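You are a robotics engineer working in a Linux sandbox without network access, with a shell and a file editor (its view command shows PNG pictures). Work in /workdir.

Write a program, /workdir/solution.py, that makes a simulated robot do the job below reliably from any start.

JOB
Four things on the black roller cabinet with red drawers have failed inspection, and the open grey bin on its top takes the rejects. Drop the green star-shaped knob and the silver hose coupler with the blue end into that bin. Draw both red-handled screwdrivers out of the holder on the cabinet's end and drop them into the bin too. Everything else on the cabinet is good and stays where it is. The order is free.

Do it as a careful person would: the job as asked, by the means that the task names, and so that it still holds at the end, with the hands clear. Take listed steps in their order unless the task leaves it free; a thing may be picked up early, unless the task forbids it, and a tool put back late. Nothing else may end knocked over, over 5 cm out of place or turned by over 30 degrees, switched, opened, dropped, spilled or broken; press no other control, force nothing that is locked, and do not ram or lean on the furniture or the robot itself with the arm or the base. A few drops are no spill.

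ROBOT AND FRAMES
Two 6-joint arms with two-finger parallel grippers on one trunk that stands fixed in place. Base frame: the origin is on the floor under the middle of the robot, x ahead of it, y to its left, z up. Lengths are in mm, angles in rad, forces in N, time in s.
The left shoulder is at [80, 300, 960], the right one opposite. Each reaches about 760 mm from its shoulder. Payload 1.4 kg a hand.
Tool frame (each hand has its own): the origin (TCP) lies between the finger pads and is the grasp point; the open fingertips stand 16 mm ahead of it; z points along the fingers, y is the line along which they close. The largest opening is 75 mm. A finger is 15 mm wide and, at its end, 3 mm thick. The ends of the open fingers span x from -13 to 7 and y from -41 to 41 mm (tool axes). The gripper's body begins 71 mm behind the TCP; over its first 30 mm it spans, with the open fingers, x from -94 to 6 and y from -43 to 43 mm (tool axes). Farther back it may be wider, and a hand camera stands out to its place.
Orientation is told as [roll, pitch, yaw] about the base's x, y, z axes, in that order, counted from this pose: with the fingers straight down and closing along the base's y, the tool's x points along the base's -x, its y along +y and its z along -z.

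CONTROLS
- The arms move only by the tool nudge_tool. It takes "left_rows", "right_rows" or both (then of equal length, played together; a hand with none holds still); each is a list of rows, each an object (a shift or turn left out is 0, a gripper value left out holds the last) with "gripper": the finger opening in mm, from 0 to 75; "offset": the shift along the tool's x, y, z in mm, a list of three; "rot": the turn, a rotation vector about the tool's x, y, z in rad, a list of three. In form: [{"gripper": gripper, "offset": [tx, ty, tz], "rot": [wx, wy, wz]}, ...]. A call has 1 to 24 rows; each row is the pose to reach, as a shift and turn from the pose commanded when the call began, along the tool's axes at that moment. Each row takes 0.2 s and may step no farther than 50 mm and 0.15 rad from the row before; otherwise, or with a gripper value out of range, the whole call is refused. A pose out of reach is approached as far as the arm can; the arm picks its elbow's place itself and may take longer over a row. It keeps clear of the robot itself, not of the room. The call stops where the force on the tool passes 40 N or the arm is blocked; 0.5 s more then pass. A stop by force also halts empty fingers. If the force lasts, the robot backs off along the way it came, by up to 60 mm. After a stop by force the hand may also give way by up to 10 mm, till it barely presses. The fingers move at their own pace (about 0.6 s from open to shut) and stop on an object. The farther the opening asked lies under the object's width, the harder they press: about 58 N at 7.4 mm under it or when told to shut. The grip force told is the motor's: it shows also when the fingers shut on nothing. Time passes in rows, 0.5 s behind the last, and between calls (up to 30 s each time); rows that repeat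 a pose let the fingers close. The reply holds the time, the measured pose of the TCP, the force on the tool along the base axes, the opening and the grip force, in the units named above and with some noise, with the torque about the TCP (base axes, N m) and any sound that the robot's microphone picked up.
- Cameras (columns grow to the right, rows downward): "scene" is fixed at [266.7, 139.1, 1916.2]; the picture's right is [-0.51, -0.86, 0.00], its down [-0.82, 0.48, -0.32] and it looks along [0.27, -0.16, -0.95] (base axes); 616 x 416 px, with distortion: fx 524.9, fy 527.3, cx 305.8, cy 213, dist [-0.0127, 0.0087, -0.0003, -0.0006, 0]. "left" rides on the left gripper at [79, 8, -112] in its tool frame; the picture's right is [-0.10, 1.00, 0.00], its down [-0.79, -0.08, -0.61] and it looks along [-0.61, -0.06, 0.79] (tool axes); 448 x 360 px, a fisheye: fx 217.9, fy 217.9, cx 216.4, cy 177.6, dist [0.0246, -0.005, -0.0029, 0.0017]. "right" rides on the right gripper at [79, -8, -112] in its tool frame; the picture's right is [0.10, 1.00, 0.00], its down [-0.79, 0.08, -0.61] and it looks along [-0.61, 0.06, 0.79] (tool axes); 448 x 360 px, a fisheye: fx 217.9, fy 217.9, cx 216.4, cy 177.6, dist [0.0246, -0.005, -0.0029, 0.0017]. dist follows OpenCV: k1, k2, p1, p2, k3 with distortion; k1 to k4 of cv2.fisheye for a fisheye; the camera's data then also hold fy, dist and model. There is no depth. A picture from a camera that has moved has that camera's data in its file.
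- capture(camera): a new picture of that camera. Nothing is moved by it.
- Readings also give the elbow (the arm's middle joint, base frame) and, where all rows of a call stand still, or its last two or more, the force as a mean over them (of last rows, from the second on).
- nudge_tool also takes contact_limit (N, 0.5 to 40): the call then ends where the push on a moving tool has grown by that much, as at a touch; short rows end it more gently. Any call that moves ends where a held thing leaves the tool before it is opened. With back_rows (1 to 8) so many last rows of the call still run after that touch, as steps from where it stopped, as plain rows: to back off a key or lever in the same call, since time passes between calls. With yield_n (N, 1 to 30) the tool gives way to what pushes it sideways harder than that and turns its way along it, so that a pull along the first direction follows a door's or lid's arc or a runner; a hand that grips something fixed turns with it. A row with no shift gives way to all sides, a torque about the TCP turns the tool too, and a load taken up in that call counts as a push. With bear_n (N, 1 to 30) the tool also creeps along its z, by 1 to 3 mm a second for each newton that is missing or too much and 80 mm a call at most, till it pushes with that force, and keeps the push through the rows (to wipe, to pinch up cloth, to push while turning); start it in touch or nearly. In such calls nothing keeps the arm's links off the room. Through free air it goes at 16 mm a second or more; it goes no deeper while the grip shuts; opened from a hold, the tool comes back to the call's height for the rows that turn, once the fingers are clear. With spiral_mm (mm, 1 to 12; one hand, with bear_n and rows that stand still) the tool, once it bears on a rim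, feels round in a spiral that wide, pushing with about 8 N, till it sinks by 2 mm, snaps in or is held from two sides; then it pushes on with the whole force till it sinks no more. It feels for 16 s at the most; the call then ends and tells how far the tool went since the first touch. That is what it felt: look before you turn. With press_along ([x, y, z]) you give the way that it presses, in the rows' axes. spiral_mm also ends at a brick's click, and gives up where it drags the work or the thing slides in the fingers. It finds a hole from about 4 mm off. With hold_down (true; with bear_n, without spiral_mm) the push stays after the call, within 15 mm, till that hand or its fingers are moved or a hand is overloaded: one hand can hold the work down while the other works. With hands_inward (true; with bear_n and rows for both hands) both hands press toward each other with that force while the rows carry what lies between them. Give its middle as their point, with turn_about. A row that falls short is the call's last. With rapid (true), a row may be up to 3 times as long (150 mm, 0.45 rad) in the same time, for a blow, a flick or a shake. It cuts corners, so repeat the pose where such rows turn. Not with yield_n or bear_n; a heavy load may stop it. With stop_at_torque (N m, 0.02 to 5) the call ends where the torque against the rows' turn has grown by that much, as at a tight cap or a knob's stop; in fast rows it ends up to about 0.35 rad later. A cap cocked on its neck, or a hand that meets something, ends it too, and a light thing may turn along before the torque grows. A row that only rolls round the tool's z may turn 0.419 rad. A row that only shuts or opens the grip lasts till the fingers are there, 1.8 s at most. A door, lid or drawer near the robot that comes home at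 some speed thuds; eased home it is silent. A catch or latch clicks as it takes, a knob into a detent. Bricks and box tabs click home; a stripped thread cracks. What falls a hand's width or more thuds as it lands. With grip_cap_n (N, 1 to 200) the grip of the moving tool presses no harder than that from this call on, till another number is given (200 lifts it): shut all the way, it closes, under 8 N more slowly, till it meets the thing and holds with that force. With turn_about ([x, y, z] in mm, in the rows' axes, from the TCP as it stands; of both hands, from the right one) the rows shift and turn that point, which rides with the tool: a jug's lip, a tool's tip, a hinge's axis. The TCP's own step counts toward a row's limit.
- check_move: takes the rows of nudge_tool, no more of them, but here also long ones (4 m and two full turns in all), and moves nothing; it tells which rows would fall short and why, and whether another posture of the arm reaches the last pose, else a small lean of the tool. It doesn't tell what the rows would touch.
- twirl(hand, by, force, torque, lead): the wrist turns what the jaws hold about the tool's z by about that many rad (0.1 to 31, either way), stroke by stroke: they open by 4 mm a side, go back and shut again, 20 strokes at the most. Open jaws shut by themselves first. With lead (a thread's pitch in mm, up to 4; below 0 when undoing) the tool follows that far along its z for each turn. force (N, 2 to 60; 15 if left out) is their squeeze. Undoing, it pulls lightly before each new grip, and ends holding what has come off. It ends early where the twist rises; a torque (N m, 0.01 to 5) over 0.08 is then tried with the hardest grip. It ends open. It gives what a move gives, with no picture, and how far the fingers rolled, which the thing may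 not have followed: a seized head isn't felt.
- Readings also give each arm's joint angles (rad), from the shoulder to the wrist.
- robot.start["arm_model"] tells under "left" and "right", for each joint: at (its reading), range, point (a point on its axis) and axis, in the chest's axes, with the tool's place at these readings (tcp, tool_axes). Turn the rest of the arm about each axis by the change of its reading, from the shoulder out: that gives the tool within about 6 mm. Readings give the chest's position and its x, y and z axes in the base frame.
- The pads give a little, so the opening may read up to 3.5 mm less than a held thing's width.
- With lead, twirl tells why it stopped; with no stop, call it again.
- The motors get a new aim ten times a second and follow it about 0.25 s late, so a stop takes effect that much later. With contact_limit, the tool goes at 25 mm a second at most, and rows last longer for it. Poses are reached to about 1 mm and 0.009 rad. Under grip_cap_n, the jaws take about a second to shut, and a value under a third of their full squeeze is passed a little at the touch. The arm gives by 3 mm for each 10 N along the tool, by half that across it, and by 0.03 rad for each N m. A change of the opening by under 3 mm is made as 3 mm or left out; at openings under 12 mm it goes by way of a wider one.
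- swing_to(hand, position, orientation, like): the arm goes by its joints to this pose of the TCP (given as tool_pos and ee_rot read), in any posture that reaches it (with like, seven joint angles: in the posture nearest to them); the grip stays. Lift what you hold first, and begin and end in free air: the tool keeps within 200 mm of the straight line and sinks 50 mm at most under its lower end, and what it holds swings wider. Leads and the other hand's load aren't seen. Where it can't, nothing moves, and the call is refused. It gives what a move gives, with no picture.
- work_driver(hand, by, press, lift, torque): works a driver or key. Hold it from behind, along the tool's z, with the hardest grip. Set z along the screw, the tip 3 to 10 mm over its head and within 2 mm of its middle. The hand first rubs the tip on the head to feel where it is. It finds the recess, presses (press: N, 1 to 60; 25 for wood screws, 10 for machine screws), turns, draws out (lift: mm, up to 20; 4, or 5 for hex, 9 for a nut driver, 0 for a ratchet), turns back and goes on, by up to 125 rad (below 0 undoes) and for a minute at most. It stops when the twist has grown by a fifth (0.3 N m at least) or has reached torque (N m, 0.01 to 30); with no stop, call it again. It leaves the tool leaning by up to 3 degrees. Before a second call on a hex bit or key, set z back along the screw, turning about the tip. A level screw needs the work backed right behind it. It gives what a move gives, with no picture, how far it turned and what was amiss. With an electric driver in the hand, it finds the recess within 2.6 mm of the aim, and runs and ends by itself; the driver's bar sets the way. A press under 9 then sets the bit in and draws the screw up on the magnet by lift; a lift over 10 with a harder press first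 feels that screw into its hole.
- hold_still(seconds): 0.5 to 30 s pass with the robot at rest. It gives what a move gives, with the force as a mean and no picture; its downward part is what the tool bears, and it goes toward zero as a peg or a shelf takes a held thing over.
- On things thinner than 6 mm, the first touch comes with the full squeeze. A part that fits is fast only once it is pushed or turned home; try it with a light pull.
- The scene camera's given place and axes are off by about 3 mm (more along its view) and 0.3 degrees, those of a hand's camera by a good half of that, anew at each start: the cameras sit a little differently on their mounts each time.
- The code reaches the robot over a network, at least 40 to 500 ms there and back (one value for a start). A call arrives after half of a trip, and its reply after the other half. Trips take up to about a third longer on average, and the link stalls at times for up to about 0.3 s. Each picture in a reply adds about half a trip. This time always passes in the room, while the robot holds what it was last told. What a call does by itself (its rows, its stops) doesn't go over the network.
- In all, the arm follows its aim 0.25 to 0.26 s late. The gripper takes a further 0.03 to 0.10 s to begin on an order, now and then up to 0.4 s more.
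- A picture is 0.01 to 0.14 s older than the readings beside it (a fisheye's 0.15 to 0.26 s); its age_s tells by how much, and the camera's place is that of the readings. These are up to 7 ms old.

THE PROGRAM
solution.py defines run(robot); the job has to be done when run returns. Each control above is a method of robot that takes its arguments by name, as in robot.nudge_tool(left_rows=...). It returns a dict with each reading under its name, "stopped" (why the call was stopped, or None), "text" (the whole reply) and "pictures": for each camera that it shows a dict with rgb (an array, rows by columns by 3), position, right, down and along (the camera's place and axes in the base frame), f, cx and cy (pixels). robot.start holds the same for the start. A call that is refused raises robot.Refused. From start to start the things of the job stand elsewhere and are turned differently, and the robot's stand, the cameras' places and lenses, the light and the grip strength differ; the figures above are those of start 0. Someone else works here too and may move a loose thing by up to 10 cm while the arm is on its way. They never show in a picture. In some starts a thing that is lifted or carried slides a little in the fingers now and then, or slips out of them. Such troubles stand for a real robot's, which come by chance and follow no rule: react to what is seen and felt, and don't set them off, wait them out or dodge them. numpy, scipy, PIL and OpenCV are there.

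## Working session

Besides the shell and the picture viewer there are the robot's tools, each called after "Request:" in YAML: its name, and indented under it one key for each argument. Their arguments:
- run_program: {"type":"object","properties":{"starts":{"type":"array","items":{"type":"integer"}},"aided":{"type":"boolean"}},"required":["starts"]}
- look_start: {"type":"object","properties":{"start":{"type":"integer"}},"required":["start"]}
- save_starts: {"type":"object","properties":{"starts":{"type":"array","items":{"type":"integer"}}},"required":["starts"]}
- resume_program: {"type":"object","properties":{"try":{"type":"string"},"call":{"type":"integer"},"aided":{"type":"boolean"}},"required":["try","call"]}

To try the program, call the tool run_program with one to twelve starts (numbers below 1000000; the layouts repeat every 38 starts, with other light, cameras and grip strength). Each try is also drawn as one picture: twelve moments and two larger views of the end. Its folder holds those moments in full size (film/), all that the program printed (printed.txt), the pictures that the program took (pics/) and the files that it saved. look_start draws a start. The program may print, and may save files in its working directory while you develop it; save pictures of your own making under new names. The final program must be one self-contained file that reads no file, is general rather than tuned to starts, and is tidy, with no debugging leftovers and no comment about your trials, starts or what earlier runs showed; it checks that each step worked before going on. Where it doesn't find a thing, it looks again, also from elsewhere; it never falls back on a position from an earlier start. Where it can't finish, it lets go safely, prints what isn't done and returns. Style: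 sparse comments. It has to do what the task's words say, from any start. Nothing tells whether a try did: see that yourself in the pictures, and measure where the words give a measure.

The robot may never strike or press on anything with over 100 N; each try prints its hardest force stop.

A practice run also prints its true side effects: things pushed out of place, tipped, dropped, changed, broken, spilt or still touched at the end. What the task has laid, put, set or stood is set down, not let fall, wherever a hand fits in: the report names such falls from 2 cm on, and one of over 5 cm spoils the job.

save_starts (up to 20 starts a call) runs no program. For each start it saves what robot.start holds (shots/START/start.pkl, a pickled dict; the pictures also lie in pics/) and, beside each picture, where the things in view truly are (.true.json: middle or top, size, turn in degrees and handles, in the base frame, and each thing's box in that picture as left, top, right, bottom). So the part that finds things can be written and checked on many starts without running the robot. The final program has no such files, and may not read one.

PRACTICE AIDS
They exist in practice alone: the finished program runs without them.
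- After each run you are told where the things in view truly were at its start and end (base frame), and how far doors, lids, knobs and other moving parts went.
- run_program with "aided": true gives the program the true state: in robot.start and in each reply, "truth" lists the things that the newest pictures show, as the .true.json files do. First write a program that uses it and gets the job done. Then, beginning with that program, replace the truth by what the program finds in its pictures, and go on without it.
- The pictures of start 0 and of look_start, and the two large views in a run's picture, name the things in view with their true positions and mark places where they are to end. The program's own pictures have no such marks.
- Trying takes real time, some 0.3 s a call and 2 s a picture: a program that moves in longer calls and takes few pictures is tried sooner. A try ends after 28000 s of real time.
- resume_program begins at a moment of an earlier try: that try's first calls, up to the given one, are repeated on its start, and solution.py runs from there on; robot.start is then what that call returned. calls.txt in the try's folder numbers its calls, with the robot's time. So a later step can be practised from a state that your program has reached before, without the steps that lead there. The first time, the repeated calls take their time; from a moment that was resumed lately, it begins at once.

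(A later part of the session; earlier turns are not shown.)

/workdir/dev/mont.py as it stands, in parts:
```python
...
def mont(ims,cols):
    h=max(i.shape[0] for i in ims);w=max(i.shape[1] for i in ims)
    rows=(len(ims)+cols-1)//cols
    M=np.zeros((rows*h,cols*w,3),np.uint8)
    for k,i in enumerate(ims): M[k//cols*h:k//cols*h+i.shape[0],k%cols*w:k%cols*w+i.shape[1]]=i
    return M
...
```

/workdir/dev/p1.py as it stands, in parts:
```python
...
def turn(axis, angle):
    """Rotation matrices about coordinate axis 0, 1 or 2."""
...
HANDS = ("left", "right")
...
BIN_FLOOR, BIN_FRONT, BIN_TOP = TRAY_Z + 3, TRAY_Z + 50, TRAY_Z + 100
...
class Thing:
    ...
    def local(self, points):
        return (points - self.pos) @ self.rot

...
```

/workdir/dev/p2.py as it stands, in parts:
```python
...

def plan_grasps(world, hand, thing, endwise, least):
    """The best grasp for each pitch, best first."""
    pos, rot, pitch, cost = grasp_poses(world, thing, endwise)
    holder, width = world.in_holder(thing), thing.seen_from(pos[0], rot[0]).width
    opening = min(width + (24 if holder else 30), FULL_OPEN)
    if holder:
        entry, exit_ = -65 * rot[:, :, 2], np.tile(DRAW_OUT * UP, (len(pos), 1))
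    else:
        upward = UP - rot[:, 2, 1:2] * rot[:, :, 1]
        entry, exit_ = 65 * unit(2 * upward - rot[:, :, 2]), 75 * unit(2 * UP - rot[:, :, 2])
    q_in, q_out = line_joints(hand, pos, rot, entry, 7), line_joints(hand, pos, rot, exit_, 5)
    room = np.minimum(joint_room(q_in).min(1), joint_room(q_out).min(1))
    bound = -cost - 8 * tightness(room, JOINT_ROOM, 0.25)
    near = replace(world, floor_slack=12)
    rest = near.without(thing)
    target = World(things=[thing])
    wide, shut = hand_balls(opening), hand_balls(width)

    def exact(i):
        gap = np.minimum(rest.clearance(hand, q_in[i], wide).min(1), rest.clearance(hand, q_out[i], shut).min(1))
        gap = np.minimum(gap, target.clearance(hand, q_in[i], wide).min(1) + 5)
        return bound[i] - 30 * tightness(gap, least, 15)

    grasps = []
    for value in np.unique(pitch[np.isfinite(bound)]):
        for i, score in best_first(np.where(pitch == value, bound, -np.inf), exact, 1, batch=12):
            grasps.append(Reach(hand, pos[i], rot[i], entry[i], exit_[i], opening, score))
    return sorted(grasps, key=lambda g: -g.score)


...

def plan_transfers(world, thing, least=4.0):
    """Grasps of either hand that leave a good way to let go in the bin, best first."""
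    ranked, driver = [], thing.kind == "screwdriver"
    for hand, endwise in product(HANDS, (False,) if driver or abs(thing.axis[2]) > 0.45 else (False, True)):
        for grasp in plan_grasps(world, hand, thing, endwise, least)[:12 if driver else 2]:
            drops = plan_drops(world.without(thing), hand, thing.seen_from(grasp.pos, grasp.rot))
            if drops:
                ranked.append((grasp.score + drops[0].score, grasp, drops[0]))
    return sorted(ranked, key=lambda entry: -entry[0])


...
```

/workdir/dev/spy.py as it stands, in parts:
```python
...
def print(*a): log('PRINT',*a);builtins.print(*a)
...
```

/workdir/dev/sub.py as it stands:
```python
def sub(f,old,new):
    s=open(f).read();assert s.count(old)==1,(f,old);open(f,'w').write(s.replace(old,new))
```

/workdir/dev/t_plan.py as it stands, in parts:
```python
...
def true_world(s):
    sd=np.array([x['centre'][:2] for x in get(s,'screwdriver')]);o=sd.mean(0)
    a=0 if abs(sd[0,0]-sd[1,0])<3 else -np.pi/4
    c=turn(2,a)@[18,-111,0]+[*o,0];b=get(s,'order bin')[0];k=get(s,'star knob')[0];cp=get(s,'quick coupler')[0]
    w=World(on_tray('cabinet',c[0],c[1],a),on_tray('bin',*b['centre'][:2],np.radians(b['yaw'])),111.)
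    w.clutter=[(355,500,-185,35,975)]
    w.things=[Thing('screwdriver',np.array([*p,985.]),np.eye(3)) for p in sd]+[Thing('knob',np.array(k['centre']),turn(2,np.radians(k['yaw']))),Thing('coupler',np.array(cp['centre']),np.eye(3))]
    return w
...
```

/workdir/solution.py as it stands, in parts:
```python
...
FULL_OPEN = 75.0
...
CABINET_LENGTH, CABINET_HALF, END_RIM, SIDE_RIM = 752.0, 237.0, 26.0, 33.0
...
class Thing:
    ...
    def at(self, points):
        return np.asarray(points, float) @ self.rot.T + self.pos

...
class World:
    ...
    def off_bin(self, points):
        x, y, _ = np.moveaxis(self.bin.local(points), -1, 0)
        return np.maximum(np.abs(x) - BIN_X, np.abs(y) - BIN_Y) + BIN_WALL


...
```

```bash
cd /workdir/dev && cat t_plan.py | head -60; cat t_mv.py; cat /workdir/runs/017_start1177/calls.txt | tail -50; ls /workdir/runs/017_start1177 /workdir/runs/017_start1177/pics
```

```text
import time,sys
exec(open('p1.py').read()+open('p2.py').read())
from tr import truth,get,start
def true_world(s):
    sd=np.array([x['centre'][:2] for x in get(s,'screwdriver')]);o=sd.mean(0)
    a=0 if abs(sd[0,0]-sd[1,0])<3 else -np.pi/4
    c=turn(2,a)@[18,-111,0]+[*o,0];b=get(s,'order bin')[0];k=get(s,'star knob')[0];cp=get(s,'quick coupler')[0]
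    w=World(on_tray('cabinet',c[0],c[1],a),on_tray('bin',*b['centre'][:2],np.radians(b['yaw'])),111.)
    w.clutter=[(355,500,-185,35,975)]
    w.things=[Thing('screwdriver',np.array([*p,985.]),np.eye(3)) for p in sd]+[Thing('knob',np.array(k['centre']),turn(2,np.radians(k['yaw']))),Thing('coupler',np.array(cp['centre']),np.eye(3))]
    return w
def desc(w,t,r):
    sc,g,d=r;held=t.seen_from(g.pos,g.rot);at=held.moved(d.pos,d.rot)
    return f"{g.hand[0]} g{g.score:.0f} d{d.score:.0f} pit{np.degrees(np.arcsin(-g.rot[2,2])):.0f} z{at.pos[2]:.0f}"+(f" sl{np.degrees(np.arcsin(at.axis[2])):.0f} tip{at.at([0,0,-185])[2]:.0f} yz{abs(d.rot[2,1]):.1f}" if t.kind=='screwdriver' else '')
if __name__=='__main__':
  for s in (list(map(int,sys.argv[1:])) or range(38)):
    w=true_world(s);t0=time.time();out=[]
    for kinds in (['screwdriver'],['screwdriver'],['coupler','knob'],['coupler','knob']):
        R=[(r[0],t) for t in w.things if t.kind in kinds for r in [plan_transfers(w,t)] if r]
        if not R: out.append('NONE');continue
        r,t=max(R,key=lambda x:x[0][0]);out.append(t.kind[0].upper()+' '+desc(w,t,r));w=w.without(t);w.bin_level=max(w.bin_level,BIN_FLOOR+HEAP[t.kind])
    print(s,' | '.join(out),f'{time.time()-t0:.0f}s',flush=True)
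import sys,numpy as np
exec(open('t_plan.py').read().split("if __name__")[0])
i=int(sys.argv[1]);rng=np.random.default_rng(2);res=[]
while len(res)<120:
    s=int(rng.integers(38));w=true_world(s);w.things=w.things[2:];w.bin_level=BIN_FLOOR+31
    t=w.things[i];a=rng.uniform(0,7);t=t.nudged(np.r_[rng.uniform(30,100)*np.array([np.cos(a),np.sin(a)]),0,0,0,0])
    w.things=[] if i==0 else [w.things[0]]
    b=t.balls();gap=(replace(w,floor_slack=30,bin_level=BIN_FLOOR).distance(b[:,:3])-b[:,3]).min()
    if gap<3 or w.off_bin(t.pos)<0 or w.off_tray(t.pos)>0: continue
    w.things=[t];out=None
    for least in (4,0,-4):
        r=plan_transfers(w,t,least)
        if r: out=(least,round(r[0][1].score));break
    res.append(out)
    if out is None or out[0]<4: print(s,out,'gap',round(gap),'cab',w.cabinet.local(t.pos)[:2].round(),'bin',w.bin.local(t.pos)[:2].round(),'xy',t.pos[:2].round())
print(t.kind,'none',sum(r is None for r in res),'of',len(res))
43 105.3 s capture
44 109.5 s nudge_tool
45 109.8 s capture
46 111.0 s nudge_tool
47 113.6 s nudge_tool
48 116.0 s nudge_tool
49 117.8 s nudge_tool
50 121.0 s nudge_tool
51 122.1 s nudge_tool
52 126.5 s nudge_tool
53 126.7 s capture
54 130.3 s nudge_tool
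55 132.9 s nudge_tool
56 134.1 s nudge_tool
57 135.9 s nudge_tool
58 139.0 s nudge_tool
59 143.7 s nudge_tool
60 143.9 s capture
61 149.1 s nudge_tool
62 149.4 s capture
63 153.1 s nudge_tool
64 155.3 s nudge_tool
65 157.1 s nudge_tool
66 159.3 s nudge_tool
67 160.3 s nudge_tool
68 163.4 s nudge_tool
69 163.7 s capture
70 166.8 s nudge_tool
71 169.4 s nudge_tool
72 171.2 s nudge_tool
73 173.8 s nudge_tool
74 178.1 s nudge_tool
75 178.4 s capture
76 183.0 s nudge_tool
77 183.3 s capture
78 184.7 s nudge_tool
79 187.3 s nudge_tool
80 189.7 s nudge_tool
81 192.8 s nudge_tool
82 195.6 s nudge_tool
83 199.2 s nudge_tool
84 204.2 s nudge_tool
85 204.4 s capture
86 209.4 s nudge_tool
87 209.7 s capture
88 212.4 s nudge_tool
89 212.7 s capture
90 216.2 s nudge_tool
91 216.5 s capture
92 222.2 s nudge_tool
/workdir/runs/017_start1177:
calls.txt
film
film.png
pics
printed.txt
solution.py

/workdir/runs/017_start1177/pics:
000_left.json
000_left.png
000_right.json
000_right.png
000_scene.json
000_scene.png
007_scene.json
007_scene.png
008_scene.json
008_scene.png
009_scene.json
009_scene.png
011_left.json
011_left.png
014_left.json
014_left.png
018_left.json
018_left.png
022_right.json
022_right.png
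025_right.json
025_right.png
029_right.json
029_right.png
033_scene.json
033_scene.png
035_left.json
035_left.png
047_scene.json
047_scene.png
058_scene.json
058_scene.png
060_left.json
060_left.png
071_scene.json
071_scene.png
080_scene.json
080_scene.png
082_left.json
082_left.png
091_scene.json
091_scene.png
098_scene.json
098_scene.png
100_left.json
100_left.png
110_scene.json
110_scene.png
112_left.json
112_left.png
114_left.json
114_left.png
117_left.json
117_left.png
```

```bash
cd /workdir/dev && cat p3.py p3b.py
```

```text
# ---------------------------------------------------------------- seeing

def ramp(value, low, high):
    return np.clip((value - low) / (high - low), 0, 1)


def cone(z0, r0, z1, r1):
    a = np.arange(12) * np.pi / 6
    return np.concatenate([np.c_[r * np.cos(a), r * np.sin(a), z + 0 * a] for z, r in ((z0, r0), (z1, r1))])


def star_point(k):
    a = (k + np.array([0, -0.5, 0, 0.5])) * 2 * np.pi / KNOB_POINTS
    r = np.array([0, KNOB_VALLEY, KNOB_TIP, KNOB_VALLEY])
    return np.concatenate([np.c_[r * np.cos(a), r * np.sin(a), z + 0 * a] for z in (-KNOB_HALF, KNOB_HALF)])


def bin_blocks():
    xs, ys = np.linspace(-1, 1, 4), [-BIN_Y, BIN_SLOPE_Y, -7, 54, BIN_Y]
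    for i, j, k in zip(*grid(range(3), range(4), range(2))):
        x, y, up = grid(xs[i:i + 2], ys[j:j + 2], (k / 2, k / 2 + 0.5))
        lip = (BIN_LIP * (up == 1) * (y >= BIN_SLOPE_Y))
        top = np.interp(y, [-BIN_Y, BIN_SLOPE_Y], [BIN_FRONT, BIN_TOP])
        yield np.c_[x * (BIN_X + lip), y, TRAY_Z + up * (top - TRAY_Z)]


def shapes():
    """For each kind its convex pieces, which of them show its colour, and that colour."""
    cap = cone(HANDLE[-1, 0], CAP_RADIUS, DRIVER_CAP, CAP_RADIUS)
    driver = [cone(*a, *b) for a, b in zip(HANDLE, HANDLE[1:])] + [cap]
    red = [1] * (len(driver) - 1) + [0]
    seated = np.maximum(driver, [-np.inf, -np.inf, RIM_Z - SEATED_Z])
    pair = np.concatenate([seated + [0, side * POCKET_STEP / 2, 0] for side in (-1, 1)])
    coupler = [cone(-COUPLER_HALF, 15, COUPLER_BLUE, COUPLER_RADIUS - 1),
               cone(COUPLER_BLUE, COUPLER_RADIUS, COUPLER_HALF, COUPLER_RADIUS)]
    blocks = list(bin_blocks())
    label = [np.stack(grid((x, x + 40), (-BIN_Y - 1, -BIN_Y), (z, z + 21)), -1)
             for x in (-60, -20, 20) for z in (TRAY_Z, TRAY_Z + 21)]
    return {"knob": (np.array([star_point(k) for k in range(KNOB_POINTS)]), [1] * KNOB_POINTS, "green"),
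            "coupler": (np.array(coupler), [0, 1], "blue"),
            "screwdriver": (np.array(driver), red, "red"),
            "seated": (seated, red, "red"),
            "pair": (pair, red * 2, "red"),
            "bin": (np.array(blocks + label), [1] * len(blocks) + [0] * len(label), "slate")}


SHAPES = shapes()


def coloured_corners(thing):
    pieces, coloured, _ = SHAPES[thing.kind]
    return thing.at(pieces[np.flatnonzero(coloured)].reshape(-1, 3))


class View:
    """A picture with its camera and its maps of colours."""

    def __init__(self, picture):
        self.pos = np.array(picture["position"], float)
        self.axes = np.array([picture["right"], picture["down"], picture["along"]], float)
        self.focal = np.array([picture["f"], picture.get("fy", picture["f"])], float)
        self.centre = np.array([picture["cx"], picture["cy"]], float)
        self.dist = np.r_[picture.get("dist", []), np.zeros(5)][:5]
        self.fisheye = picture.get("model") == "fisheye"
        rgb = cv2.GaussianBlur(picture["rgb"].astype(np.float32), (0, 0), 0.7) + 1
        height, width = rgb.shape[:2]
        self.size = np.array([width, height])
        # The dark parts of the scene and, for a hand's camera, its own gripper are neutral grey.
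        grey = (rgb[-height // 4:, width // 3:-width // 4] if self.fisheye else rgb).reshape(-1, 3)
        grey = grey[(grey[:, 1] > 20) & (grey[:, 1] <= max(np.percentile(grey[:, 1], 25), 100))]
        r, g, b = np.moveaxis(rgb / np.median(grey / grey[:, 1:2], 0), -1, 0)
        cool = cv2.GaussianBlur((b - r) / (b + r + 20), (0, 0), 0.7)
        bluish, deep = ramp((b - r) / (b + 15), 0.42, 0.54), ramp((b - g) / (np.abs(b - r) + 1), 0.52, 0.6)
        # The folds of a sky-blue cloth are as deep a blue as the coupler's end.
        cloth = cv2.erode(((bluish > 0.5) & (deep == 0)).astype(np.uint8), np.ones((3, 3), np.uint8))
        self.light = (r + g + b) / 3
        self.vivid = (np.max([r, g, b], 0) - np.min([r, g, b], 0)) / (self.light + 20)
        self.colours = {
            "green": ramp((g - np.maximum(r, b)) / (g + 15), 0.22, 0.36),
            "blue": bluish * deep * (1 - cv2.dilate(cloth, np.ones((11, 11), np.uint8))),
            "red": ramp((r - np.maximum(g, b)) / (r + 8), 0.27, 0.44) * ramp((r - g) / (np.abs(r - b) + 1), 0.76, 0.84),
            "slate": ramp(cool, 0.04, 0.09) * ramp(cool, 0.3, 0.22) * ramp((b - g) / (b + 15), 0.28, 0.2) * (b > g)}
        self.blocked = np.zeros((height, width), np.uint8)

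    def project(self, points):
        x, y, z = np.moveaxis((points - self.pos) @ self.axes.T, -1, 0)
        k = self.dist
        if self.fisheye:
            off = np.hypot(x, y) + 1e-9
            angle = np.arctan2(off, z)
            s = np.minimum(angle, 1.5) ** 2
            scale = angle * (1 + s * (k[0] + s * (k[1] + s * (k[2] + s * k[3])))) / off
            u, v = x * scale, y * scale
        else:
            x, y = x / z, y / z
            s = x * x + y * y
            scale = 1 + s * (k[0] + s * (k[1] + s * k[4]))
            u = x * scale + 2 * k[2] * x * y + k[3] * (s + 2 * x * x)
            v = y * scale + 2 * k[3] * x * y + k[2] * (s + 2 * y * y)
        return np.stack([u, v], -1) * self.focal + self.centre

    def ray(self, pixel):
        aim = np.array(pixel, float)
        for _ in range(6):
            flat = (aim - self.centre) / self.focal
            off = np.linalg.norm(flat) + 1e-9
            ray = np.r_[flat, off / np.tan(off) if self.fisheye else 1] @ self.axes
            aim += pixel - self.project(self.pos + ray)
        return unit(ray)

    def shows(self, points):
        uv = self.project(points)
        inside = np.all((uv > 2) & (uv < self.size - 3), -1)
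        return inside & (unit(points - self.pos) @ self.axes[2] > 0.4)

    def sample(self, image, points):
        uv = self.project(points).astype(np.float32)
        return cv2.remap(image, uv.reshape(-1, uv.shape[-2], 2), None, cv2.INTER_LINEAR).reshape(uv.shape[:-1])

    def exposes(self, points):
        return self.shows(points) & (self.sample(self.blocked, points) == 0)

    def block(self, pieces):
        """Mark what these convex pieces may hide."""
        for piece in pieces:
            cv2.fillConvexPoly(self.blocked, cv2.convexHull(np.rint(self.project(piece)).astype(np.int32)), 1)

    def on_level(self, ray, height):
        return self.pos + ray * (height - self.pos[2]) / ray[2]

    def blobs(self, colour, height):
        """Ray, place and area (both as if at the given height) of each patch of a colour."""
        _, _, stats, centres = cv2.connectedComponentsWithStats((self.colours[colour] > 0.5).astype(np.uint8))
        for area, centre in zip(stats[1:, cv2.CC_STAT_AREA], centres[1:]):
            if area >= 8 and (ray := self.ray(centre))[2] < -0.25 and self.pos[2] > height:
                place = self.on_level(ray, height)
                yield ray, place, area * np.sum((place - self.pos) ** 2) / self.focal[0] ** 2


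class Match:
    """Compares the outline of a thing near a given pose with its colour in one view."""

    def __init__(self, view, thing, margin, beside=()):
        pieces, _, colour = SHAPES[thing.kind]
        corners = thing.at(pieces.reshape(-1, 3))
        uv = view.project(corners)
        pad = margin * view.focal[0] / np.linalg.norm(corners - view.pos, axis=1).min()
        self.view = view
        self.low = np.clip(uv.min(0) - pad, 0, view.size - 2).astype(int)
        high = np.clip(uv.max(0) + pad, self.low + 2, view.size).astype(int)
        self.zoom = int(np.clip(240 // (high - self.low).max(), 1, 4))
        window = np.s_[self.low[1]:high[1], self.low[0]:high[0]]
        self.colour, free = (cv2.resize(image[window].astype(np.float32), None, fx=self.zoom, fy=self.zoom)
                             for image in (view.colours[colour], 1 - view.blocked))
        for neighbour in beside:
            free *= 1 - self.paint(neighbour)
        self.colour, self.plain = self.colour * free, (1 - self.colour) * free
        # A part of the thing may be hidden, so missing colour counts for less than colour found.
        self.worth = self.colour - 0.5 * self.plain

    def paint(self, thing):
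        pieces, coloured, _ = SHAPES[thing.kind]
        corners = thing.at(pieces)
        uv = np.rint(16 * ((self.view.project(corners) - self.low + 0.5) * self.zoom - 0.5)).astype(np.int32)
        mask = np.zeros(self.colour.shape, np.uint8)
        for i in np.argsort(-np.linalg.norm(corners.mean(1) - self.view.pos, axis=1)):
            cv2.fillConvexPoly(mask, cv2.convexHull(uv[i]), coloured[i], shift=4)
        return mask

    def score(self, thing):
        return float(np.vdot(self.worth, self.paint(thing).astype(np.float32))) / self.zoom ** 2

    def overlap(self, thing):
        """The colour found within the outline, as a share of the outline and the colour that spills over it."""
        mask = self.paint(thing)
        reach = 2 * int(0.2 * np.sqrt(mask.sum())) + 3
        near = cv2.dilate(mask, np.ones((reach, reach), np.uint8))
        union = (self.colour * near).sum() + (self.plain * mask).sum()
        return float((self.colour * mask).sum() / (union + 8 * self.zoom ** 2))


def search(score, steps, rounds=(1, 0.4)):
    """The mix of the given steps that scores best."""
    count = len(steps)
    best = np.zeros(count)
    for size in rounds:
        simplex = best + size * np.r_[np.zeros((1, count)), np.eye(count)]
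        options = {"initial_simplex": simplex, "xatol": 0.03, "fatol": np.inf, "maxfev": 45 * count}
        best = minimize(lambda mix: -score(mix @ steps), best, method="Nelder-Mead", options=options).x
    return best @ steps


def twists(shifts=(), turns=(), step=6.0, angle=0.15):
    return np.array([np.r_[step * unit(d), 0, 0, 0] for d in shifts] + [np.r_[0, 0, 0, angle * unit(d)] for d in turns])


LEVEL = ((1, 0, 0), (0, 1, 0))


def fit(views, seeds, steps, beside=(), keep=2, margin=35):
    """The pose that best explains the views, refined from the best seeds along steps(seed), and its score."""
    matches = [Match(view, seeds[0], margin, beside) for view in views]

    def score(thing):
        return sum(match.score(thing) for match in matches)

    seeds = sorted(seeds, key=score, reverse=True)[:keep]
    fits = [seed.nudged(search(lambda twist: score(seed.nudged(twist)), steps(seed))) for seed in seeds]
    best = max(fits, key=score)
    return best, score(best)


def overlap(view, thing, beside=()):
    return Match(view, thing, 30, beside).overlap(thing)


# ---------------------------------------------------------------- finding

def rim_contrast(view, pos, rot):
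    """How well cabinet poses explain the picture: the rims are grey strips between sharp edges."""
    edges = [(x, side * y, 0, side * way) for x in np.arange(20, 500, 12) for side in (-1, 1)
             for y, way in ((CABINET_HALF, 1), (CABINET_HALF - SIDE_RIM, -1))]
    edges += [(x, y, way, 0) for y in np.arange(-200, 201, 12) for x, way in ((0, -1), (END_RIM, 1))]
    x, y, off_x, off_y = np.array(edges, float).T
    points = np.c_[x, y, RIM_Z + 0 * x] @ inverse(rot) + pos[..., None, :]
    off = np.c_[off_x, off_y, 0 * x] @ inverse(rot)
    step = np.log((view.sample(view.light, points - 3 * off) + 10) / (view.sample(view.light, points + 3 * off) + 10))
    tint = np.minimum(view.sample(view.vivid, points - 8 * off), 0.6)
    return np.mean((np.sqrt(np.abs(step)) - tint) * view.shows(points), -1)


def find_cabinet(view):
    """The cabinet's frame and the holder's place across it, from the two handles and the rims; or None."""
    pairs = []
    for _, place, area in view.blobs("red", 975):
        if 300 < area < 7000 and np.hypot(*place[:2]) < 850:
            seeds = [Thing("pair", np.r_[place[:2], SEATED_Z] + turn(2, yaw) @ [0, side, 0], turn(2, yaw))
                     for yaw in np.arange(8) * np.pi / 8 for side in (0, -17, 17)]
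            pair, _ = fit([view], seeds, lambda _: twists(LEVEL, [UP], angle=0.3))
            pairs.append((overlap(view, pair), pair))
    found = []
    for quality, pair in sorted(pairs, key=lambda entry: -entry[0])[:3]:
        if quality < 0.5:
            break
        flip, yaw, across = grid((0, np.pi), np.arange(-0.24, 0.25, 0.015), np.arange(-180, 181, 4.0))
        rot = turn(2, flip + yaw) @ pair.rot
        pos = pair.pos * [1, 1, 0] + apply(rot, np.c_[POCKET_OUT + 0 * yaw, -across, 0 * yaw])
        best = np.argmax(rim_contrast(view, pos, rot))
        coarse = Thing("cabinet", pos[best], rot[best])

        def score(twist):
            cabinet = coarse.nudged(twist)
            return rim_contrast(view, cabinet.pos, cabinet.rot) - 1e-3 * (cabinet.local(pair.pos)[0] + POCKET_OUT) ** 2

        twist = search(score, twists(LEVEL, [UP], 2, 0.01))
        cabinet = coarse.nudged(twist)
        found.append((quality * score(twist), cabinet, cabinet.local(pair.pos)[1]))
    return max(found, key=lambda entry: entry[0])[1:] if found else None


def fit_bin(view, seeds, margin=60):
    return fit([view], seeds, lambda _: twists(LEVEL, [UP], angle=0.08), margin=margin)[0]


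def find_bin(view, world):
    blobs = [(area, place) for _, place, area in view.blobs("slate", 950) if area > 8000 and world.off_tray(place) < 0]
    if not blobs:
        return None
    place = max(blobs, key=lambda entry: entry[0])[1]
    found = fit_bin(view, [on_tray("bin", *place[:2], yaw) for yaw in np.arange(12) * np.pi / 12])
    found = fit_bin(view, [found, found.nudged([0, 0, 0, 0, 0, np.pi])])
    return found if overlap(view, found) > 0.5 else None


def track_bin(view, last):
    """The bin in a view that shows only a part of it; the very same object if it has not moved."""
    if overlap(view, last) > max(0.3, 0.9 * overlap(view, fit_bin(view, [last]))):
        return last
    shifts = np.arange(-100, 101, 25)
    moved = [last.nudged([x, y, 0, 0, 0, yaw]) for x, y, yaw in product(shifts, shifts, (-0.4, 0, 0.4))]
    return fit_bin(view, [last] + moved, 140)


def find_clutter(view, world):
    """Boxes in the cabinet's frame round whatever else lies on its top, taken as half as high as long."""
    cell = 8
    x, y = np.meshgrid(np.arange(END_RIM + 14, RACK_X, cell), np.arange(-184, 185, cell), indexing="ij")
    points = world.cabinet.at(np.stack([x, y, RIM_Z + 0 * x], -1))
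    known = np.zeros(view.light.shape, np.uint8)
    for thing in world.things + [world.bin]:
        corners = thing.at(SHAPES[thing.kind][0].reshape(-1, 3))
        cv2.fillConvexPoly(known, cv2.convexHull(view.project(corners).astype(np.int32)), 1)
    free = view.sample(cv2.dilate(known, np.ones((13, 13), np.uint8)), points) == 0
    light, shown = view.sample(view.light, points), view.shows(points)
    odd = (view.sample(view.vivid, points) > 0.5) | (light > 1.9 * np.median(light[free & shown])) | ~shown
    count, labels = cv2.connectedComponents((odd & free).astype(np.uint8))
    boxes = []
    for cells in (labels == label for label in range(1, count)):
        if cells.sum() >= 10:
            size = max(np.ptp(x[cells]), np.ptp(y[cells])) + cell
            boxes.append((x[cells].min() - cell, x[cells].max() + cell, y[cells].min() - cell, y[cells].max() + cell,
                          TRAY_Z + min(0.55 * size, 150)))
    return boxes


def find_seated(view, world):
    """The screwdrivers that stand in the holder."""
    cabinet = world.cabinet
    seeds = [Thing(kind, cabinet.at([-POCKET_OUT, world.holder_y + side * POCKET_STEP / 2, SEATED_Z]), cabinet.rot)
             for kind, side in (("pair", 0), ("seated", -1), ("seated", 1))]
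    if not view.shows(seeds[0].pos):
        return []
    best, _ = max((fit([view], [seed], lambda _: twists(LEVEL, step=3)) for seed in seeds), key=lambda entry: entry[1])
    if overlap(view, best) < 0.5 or min(np.linalg.norm(best.pos - seed.pos) for seed in seeds) > 15:
        return []
    sides = (-1, 1) if best.kind == "pair" else (0,)
    return [Thing("screwdriver", best.at([0, side * POCKET_STEP / 2, 0]), best.rot) for side in sides]


def resting_poses(kind):
    """The ways in which a thing can rest on the tray, as orientations with the height of its origin."""
    lying = turn(2, np.arange(16) * np.pi / 8) @ turn(1, np.pi / 2)
    if kind == "knob":
        return ([(turn(2, yaw), TRAY_Z + KNOB_HALF) for yaw in (0, 0.3, 0.6)]
                + [(rot @ turn(2, np.pi / KNOB_POINTS), TRAY_Z + 25) for rot in lying[:8]])
    ends = [(rot, TRAY_Z + COUPLER_HALF) for rot in (np.eye(3), turn(0, np.pi))] if kind == "coupler" else []
    return ends + [(rot, TRAY_Z + WIDTH[kind] / 2) for rot in lying]


def on_ray(view, ray, kind, rot, height):
    """The thing, so turned and so high, with the middle of its colour on the ray."""
    middle = coloured_corners(Thing(kind, np.zeros(3), rot)).mean(0)
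    return Thing(kind, view.on_level(ray, height + middle[2]) - middle, rot)


def fit_resting(views, ray, kind, beside=()):
    seeds = [on_ray(views[0], ray, kind, *pose) for pose in resting_poses(kind)]
    margin = 80 if kind == "screwdriver" else 40
    return fit(views, seeds, lambda _: twists(LEVEL, [UP], angle=0.2), beside, keep=4, margin=margin)


def fit_any_pose(views, thing, beside):
    """The pose of a thing seen from several sides, be it resting on the tray or leaning on something."""
    first = views[0]
    ray = unit(coloured_corners(thing).mean(0) - first.pos)
    resting, resting_score = fit_resting(views, ray, thing.kind, beside)
    heights, turns = np.arange(TRAY_Z + 20, BIN_TOP + 30, 16), Rotation.random(120, 0).as_matrix()
    seeds = [resting] + [on_ray(first, ray, thing.kind, rot, height) for height in heights for rot in turns]

    def steps(seed):
        return twists(np.eye(3), seed.rot.T if seed.kind == "knob" else seed.rot.T[:2], angle=0.25)

    free, free_score = fit(views, seeds, steps, beside, keep=6, margin=110)
    return free if free_score > 1.12 * resting_score else resting


def find_loose(view, world, kind):
    """Things of a kind that lie outside the bin, and how many at least show inside it."""

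    def count(area):
        return min(int(area > 0.15 * FACE[kind]) + int(area > 1.2 * FACE[kind]), WANTED[kind])

    found = find_seated(view, world) if kind == "screwdriver" else []
    binned = 0.0
    for ray, place, area in sorted(view.blobs(SHAPES[kind][2], TRAY_Z + 20), key=lambda blob: -blob[2]):
        x, y, _ = world.cabinet.local(place)
        if world.off_bin(view.on_level(ray, BIN_FRONT)) < 0:
            binned += area
        elif (0.06 < area / FACE[kind] < 2.5 and world.off_tray(place) < 28 and x < RACK_X
              and len(found) + count(binned) < WANTED[kind]):
            thing, _ = fit_resting([view], ray, kind, found)
            cluttered = any(box_distance(x, y, TRAY_Z, box) < 0 for box in world.clutter)
            if overlap(view, thing, found) > (0.6 if cluttered else 0.45 if kind == "screwdriver" else 0.15):
                found.append(thing)
    return found, count(binned)


def outline(world, thing):
    """What to expect of a thing in a picture: two handles in the holder show as one patch."""
    if not world.in_holder(thing):
        return thing
    seated = [t.pos for t in world.things if world.in_holder(t)]
    return Thing("pair" if len(seated) == 2 else "seated", np.mean(seated, 0), thing.rot)


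def landmarks(world):
    """One outline of each kind, of the things that stand as the fixed camera can tell for sure."""
    marks = [outline(world, thing) for thing in world.things if thing.axis[2] > 0.95]
    return list({mark.kind: mark for mark in marks}.values()) + [world.bin]


def sight(view, mark):
    """The shift across the line of sight that lays an outline on its picture, and how well it then fits."""
    point = coloured_corners(mark).mean(0)
    if not view.shows(point):
        return np.zeros(3), 0.0
    across = frame_along(point - view.pos).T[:2]
    offsets = np.stack(grid(*[sorted(np.arange(-36, 37, 12), key=abs)] * 2), -1) @ across
    seeds = [replace(mark, pos=mark.pos + offset) for offset in offsets]
    seen, _ = fit([view], seeds, lambda _: twists(across), keep=1, margin=50)
    return seen.pos - mark.pos, overlap(view, seen)
```

```bash
cd /workdir/dev && cat > t_corner.py <<'E'
import sys,numpy as np
exec(open('t_plan.py').read().split("if __name__")[0])
w=true_world(37);w.bin_level=BIN_FLOOR+60
t=Thing('knob',np.array([328,4,910.]),turn(2,np.radians(159)));w.things=[t]
print(w.cabinet.pos,w.cabinet.local(t.pos))
for least in (4,0,-4,-8):
  for h in HANDS:
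    g=plan_grasps(w,h,t,False,least)
    print(least,h,[(round(x.score),np.round(x.rot[:,2],2),np.round(x.rot[:,1],2)) for x in g[:2]])
E
python3 t_corner.py; cat mont.py; tail -5 /workdir/runs/017_start1177/calls.txt; sed -n 1,3p /workdir/runs/017_start1177/calls.txt; wc -l /workdir/runs/017_start1177/calls.txt; ls /workdir/runs/017_start1177/film
```

```text
[405.73906935 166.28322523   0.        ] [  59.78174593 -169.72139213  910.        ]
4 left []
4 right []
0 left []
0 right []
-4 left []
-4 right []
-8 left [(-31, array([ 0.02, -0.26, -0.97]), array([1.  , 0.08, 0.  ])), (-31, array([ 0.03, -0.34, -0.94]), array([1.  , 0.08, 0.  ]))]
-8 right [(-30, array([-0.02,  0.26, -0.97]), array([-1.  , -0.08,  0.  ])), (-32, array([-0.03,  0.34, -0.94]), array([-1.  , -0.08,  0.  ]))]
import pickle,sys,numpy as np,cv2
def mont(ims,cols):
    h=max(i.shape[0] for i in ims);w=max(i.shape[1] for i in ims)
    rows=(len(ims)+cols-1)//cols
    M=np.zeros((rows*h,cols*w,3),np.uint8)
    for k,i in enumerate(ims): M[k//cols*h:k//cols*h+i.shape[0],k%cols*w:k%cols*w+i.shape[1]]=i
    return M
if __name__=='__main__':
    cam=sys.argv[1]; out=sys.argv[2]; ims=[]
    for s in sys.argv[3:]:
        d=pickle.load(open(f'shots/{s}/start.pkl','rb'))
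        im=d['pictures'][cam]['rgb'][:,:,::-1].copy()
        cv2.putText(im,s,(5,20),0,0.7,(0,255,255),2); ims.append(im)
    cv2.imwrite(out,mont(ims,3))
88 212.4 s nudge_tool
89 212.7 s capture
90 216.2 s nudge_tool
91 216.5 s capture
92 222.2 s nudge_tool
1 1.9 s nudge_tool
2 5.1 s nudge_tool
3 7.1 s nudge_tool
92 /workdir/runs/017_start1177/calls.txt
00_0s.png
01_11s.png
02_24s.png
03_46s.png
04_70s.png
05_85s.png
06_105s.png
07_126s.png
08_144s.png
09_164s.png
10_204s.png
11_222s.png
```

View /workdir/runs/017_start1177/film.png

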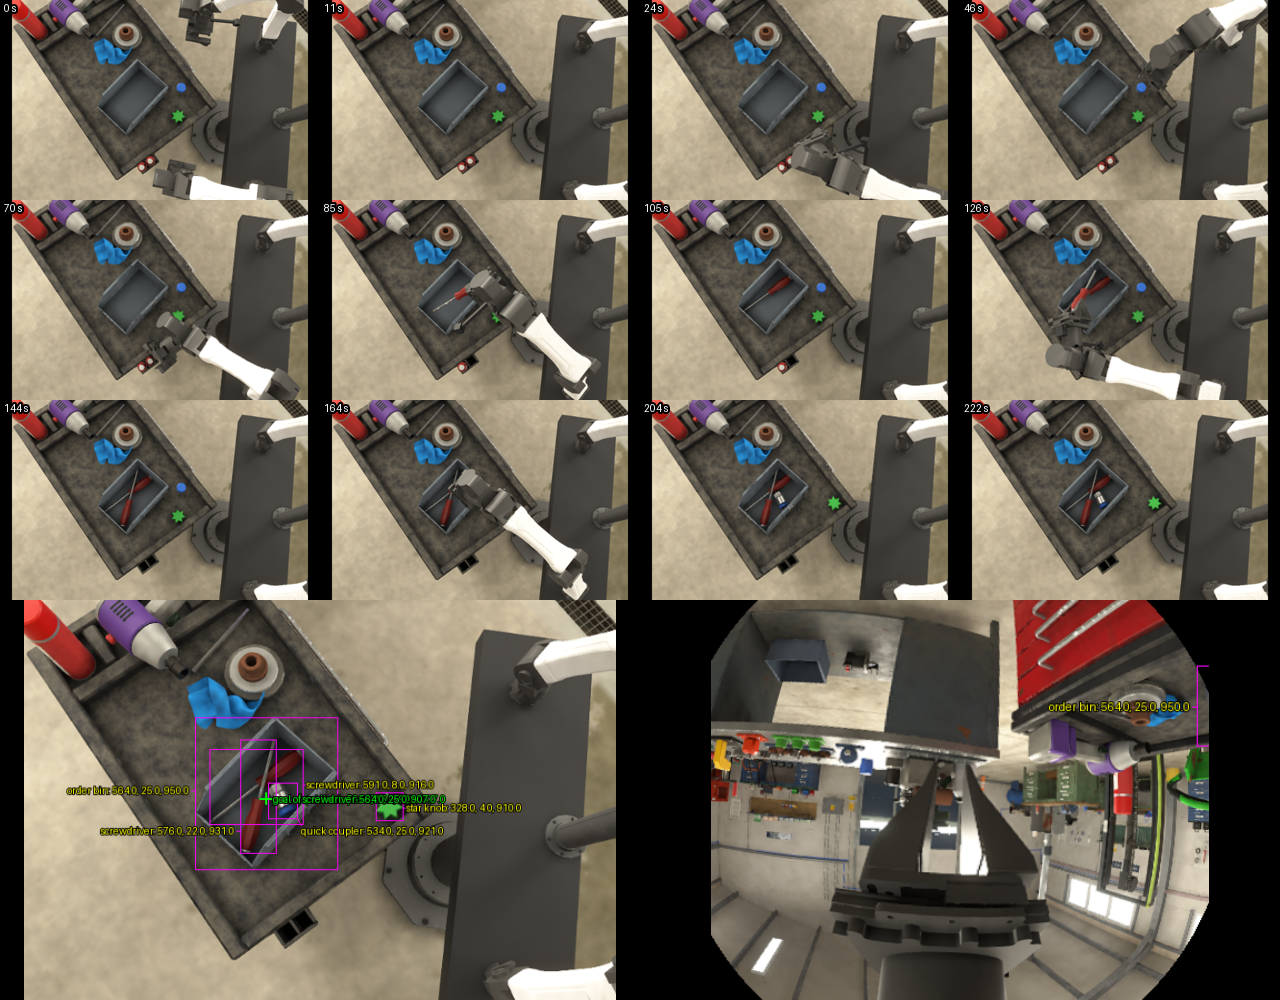

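```bash
cd /workdir/dev && python3 - <<'E'
import cv2
from mont import mont
d='/workdir/runs/017_start1177/pics/'
ims=[cv2.imread(d+n+'.png') for n in ['098_scene','100_left','110_scene','112_left','114_left','117_left']]
cv2.imwrite('/workdir/view/a.png',mont(ims,3))
E
ls /workdir/runs | head -80
```

```text
003_start0
004_start0
005_start0
006_start16
006_start21
006_start27
006_start4
006_start5
006_start9
007_start21
007_start27
008_start0
008_start12
008_start21
009_start1
009_start14
009_start15
009_start19
009_start2
009_start27
009_start3
009_start6
009_start8
009_start9
010_start10
010_start11
010_start13
010_start16
010_start17
010_start18
010_start20
010_start22
010_start23
010_start4
010_start5
010_start7
011_start5
012_start24
012_start25
012_start26
012_start28
012_start29
012_start30
012_start31
012_start32
012_start33
012_start34
012_start35
012_start36
013_start10
013_start13
013_start18
013_start28
013_start3
013_start31
013_start33
013_start37
014_start10
014_start12
014_start13
014_start18
014_start37
014_start5
015_start10
015_start12
015_start13
015_start18
015_start37
015_start5
016_start380
016_start419
016_start458
016_start497
016_start536
016_start575
016_start614
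016_start653
016_start692
016_start731
016_start770
```

View /workdir/view/a.png

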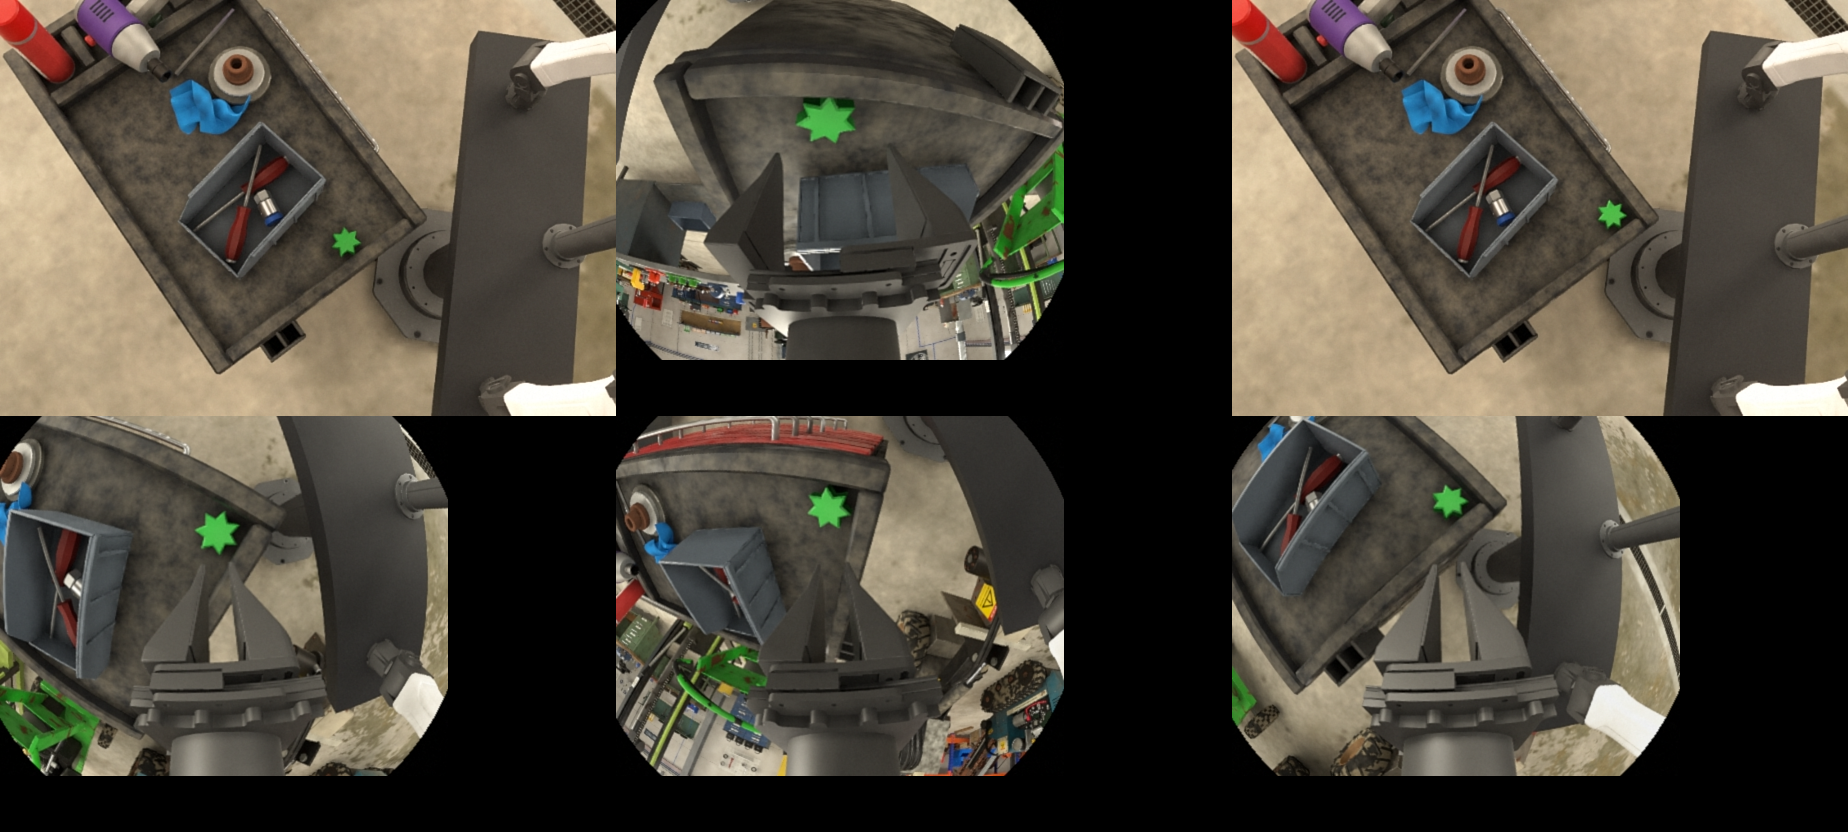

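```bash
cd /workdir/dev && nproc && (time python3 t_mv.py 0 > mv0.txt) 2>&1 | grep real & cd /workdir/dev && python3 t_mv.py 1 > mv1.txt; wait; cd /workdir/dev; cat mv0.txt mv1.txt
```

```text
2
real	0m21.108s
8 None gap 29 cab [131. 116.] bin [ 140. -154.] xy [651. 156.]
8 (-4, -30) gap 23 cab [138.  65.] bin [ 132. -103.] xy [620. 115.]
5 (0, -32) gap 6 cab [  70. -169.] bin [ -16. -244.] xy [371. -38.]
8 None gap 23 cab [151. 104.] bin [ 120. -142.] xy [656. 133.]
21 (0, -32) gap 11 cab [101.  82.] bin [-103. -141.] xy [570.  47.]
knob none 2 of 120
coupler none 0 of 120
```

```bash
cd /workdir/dev && cat sub.py && mkdir -p bak17 && cp p?.py p3b.py bak17/ && cp ../solution.py solution_v017.py && python3 - <<'E'
from sub import sub
sub('p2.py','def plan_grasps(world, hand, thing, endwise, least):\n    """The best grasp for each pitch, best first."""','def plan_grasps(world, hand, thing, endwise, least, spare):\n    """The best grasp for each pitch, best first, with the jaws at most spare wider than the thing."""')
sub('p2.py','opening = min(width + (24 if holder else 30), FULL_OPEN)','opening = min(width + min(spare, 24 if holder else 30), FULL_OPEN)')
sub('p2.py','def plan_transfers(world, thing, least=4.0):','def plan_transfers(world, thing, least=4.0, spare=30.0):')
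sub('p2.py','plan_grasps(world, hand, thing, endwise, least)[','plan_grasps(world, hand, thing, endwise, least, spare)[')
E
cat > t_corner.py <<'E'
import sys,numpy as np
exec(open('t_plan.py').read().split("if __name__")[0])
rng=np.random.default_rng(0)
LV=((4,30),(4,14),(0,12),(-4,12))
from collections import Counter
for kind,rad,z in (('knob',28,910),('coupler',17.5,932)):
 for gapmax in (3,7,12):
  C=Counter()
  for n in range(40):
    s=int(rng.integers(38));w=true_world(s);w.bin_level=BIN_FLOOR+60;w.things=[]
    side=rng.choice([-1,1]);g=rng.uniform(gapmax-3,gapmax,2)
    p=w.cabinet.at([END_RIM+rad+g[0],side*(CABINET_HALF-SIDE_RIM-rad-g[1]),z])
    if p[0]>620 or w.off_bin(p)<rad+10: continue
    t=Thing(kind,p,turn(2,rng.uniform(0,7)));w.things=[t];out=None
    for lv in LV:
        r=plan_transfers(w,t,*lv)
        if r: out=lv;break
    C[out]+=1
  print(kind,gapmax,dict(C),flush=True)
w=true_world(37);w.bin_level=BIN_FLOOR+60
t=Thing('knob',np.array([328,4,910.]),turn(2,np.radians(159)));w.things=[t]
for lv in LV:
  for h in HANDS:
    g=plan_grasps(w,h,t,False,*lv)
    print(lv,h,[(round(x.score),np.round(x.rot[:,2],2),np.round(x.rot[:,1],2)) for x in g[:2]])
E
time python3 t_corner.py
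```

```text
def sub(f,old,new):
    s=open(f).read();assert s.count(old)==1,(f,old);open(f,'w').write(s.replace(old,new))
knob 3 {None: 36}
knob 7 {(-4, 12): 29, None: 8}
knob 12 {(0, 12): 20, (-4, 12): 13}
coupler 3 {(4, 30): 37}
coupler 7 {(4, 30): 32}
coupler 12 {(4, 30): 38}
(4, 30) left []
(4, 30) right []
(4, 14) left []
(4, 14) right []
(0, 12) left []
(0, 12) right []
(-4, 12) left [(-30, array([ 0.03, -0.34, -0.94]), array([1.  , 0.08, 0.  ])), (-30, array([ 0.03, -0.42, -0.91]), array([1.  , 0.08, 0.  ]))]
(-4, 12) right [(-31, array([-0.03,  0.34, -0.94]), array([-1.  , -0.08,  0.  ])), (-32, array([-0.02,  0.26, -0.97]), array([-1.  , -0.08,  0.  ]))]
real	1m8.249s
user	1m24.240s
sys	0m1.583s
```

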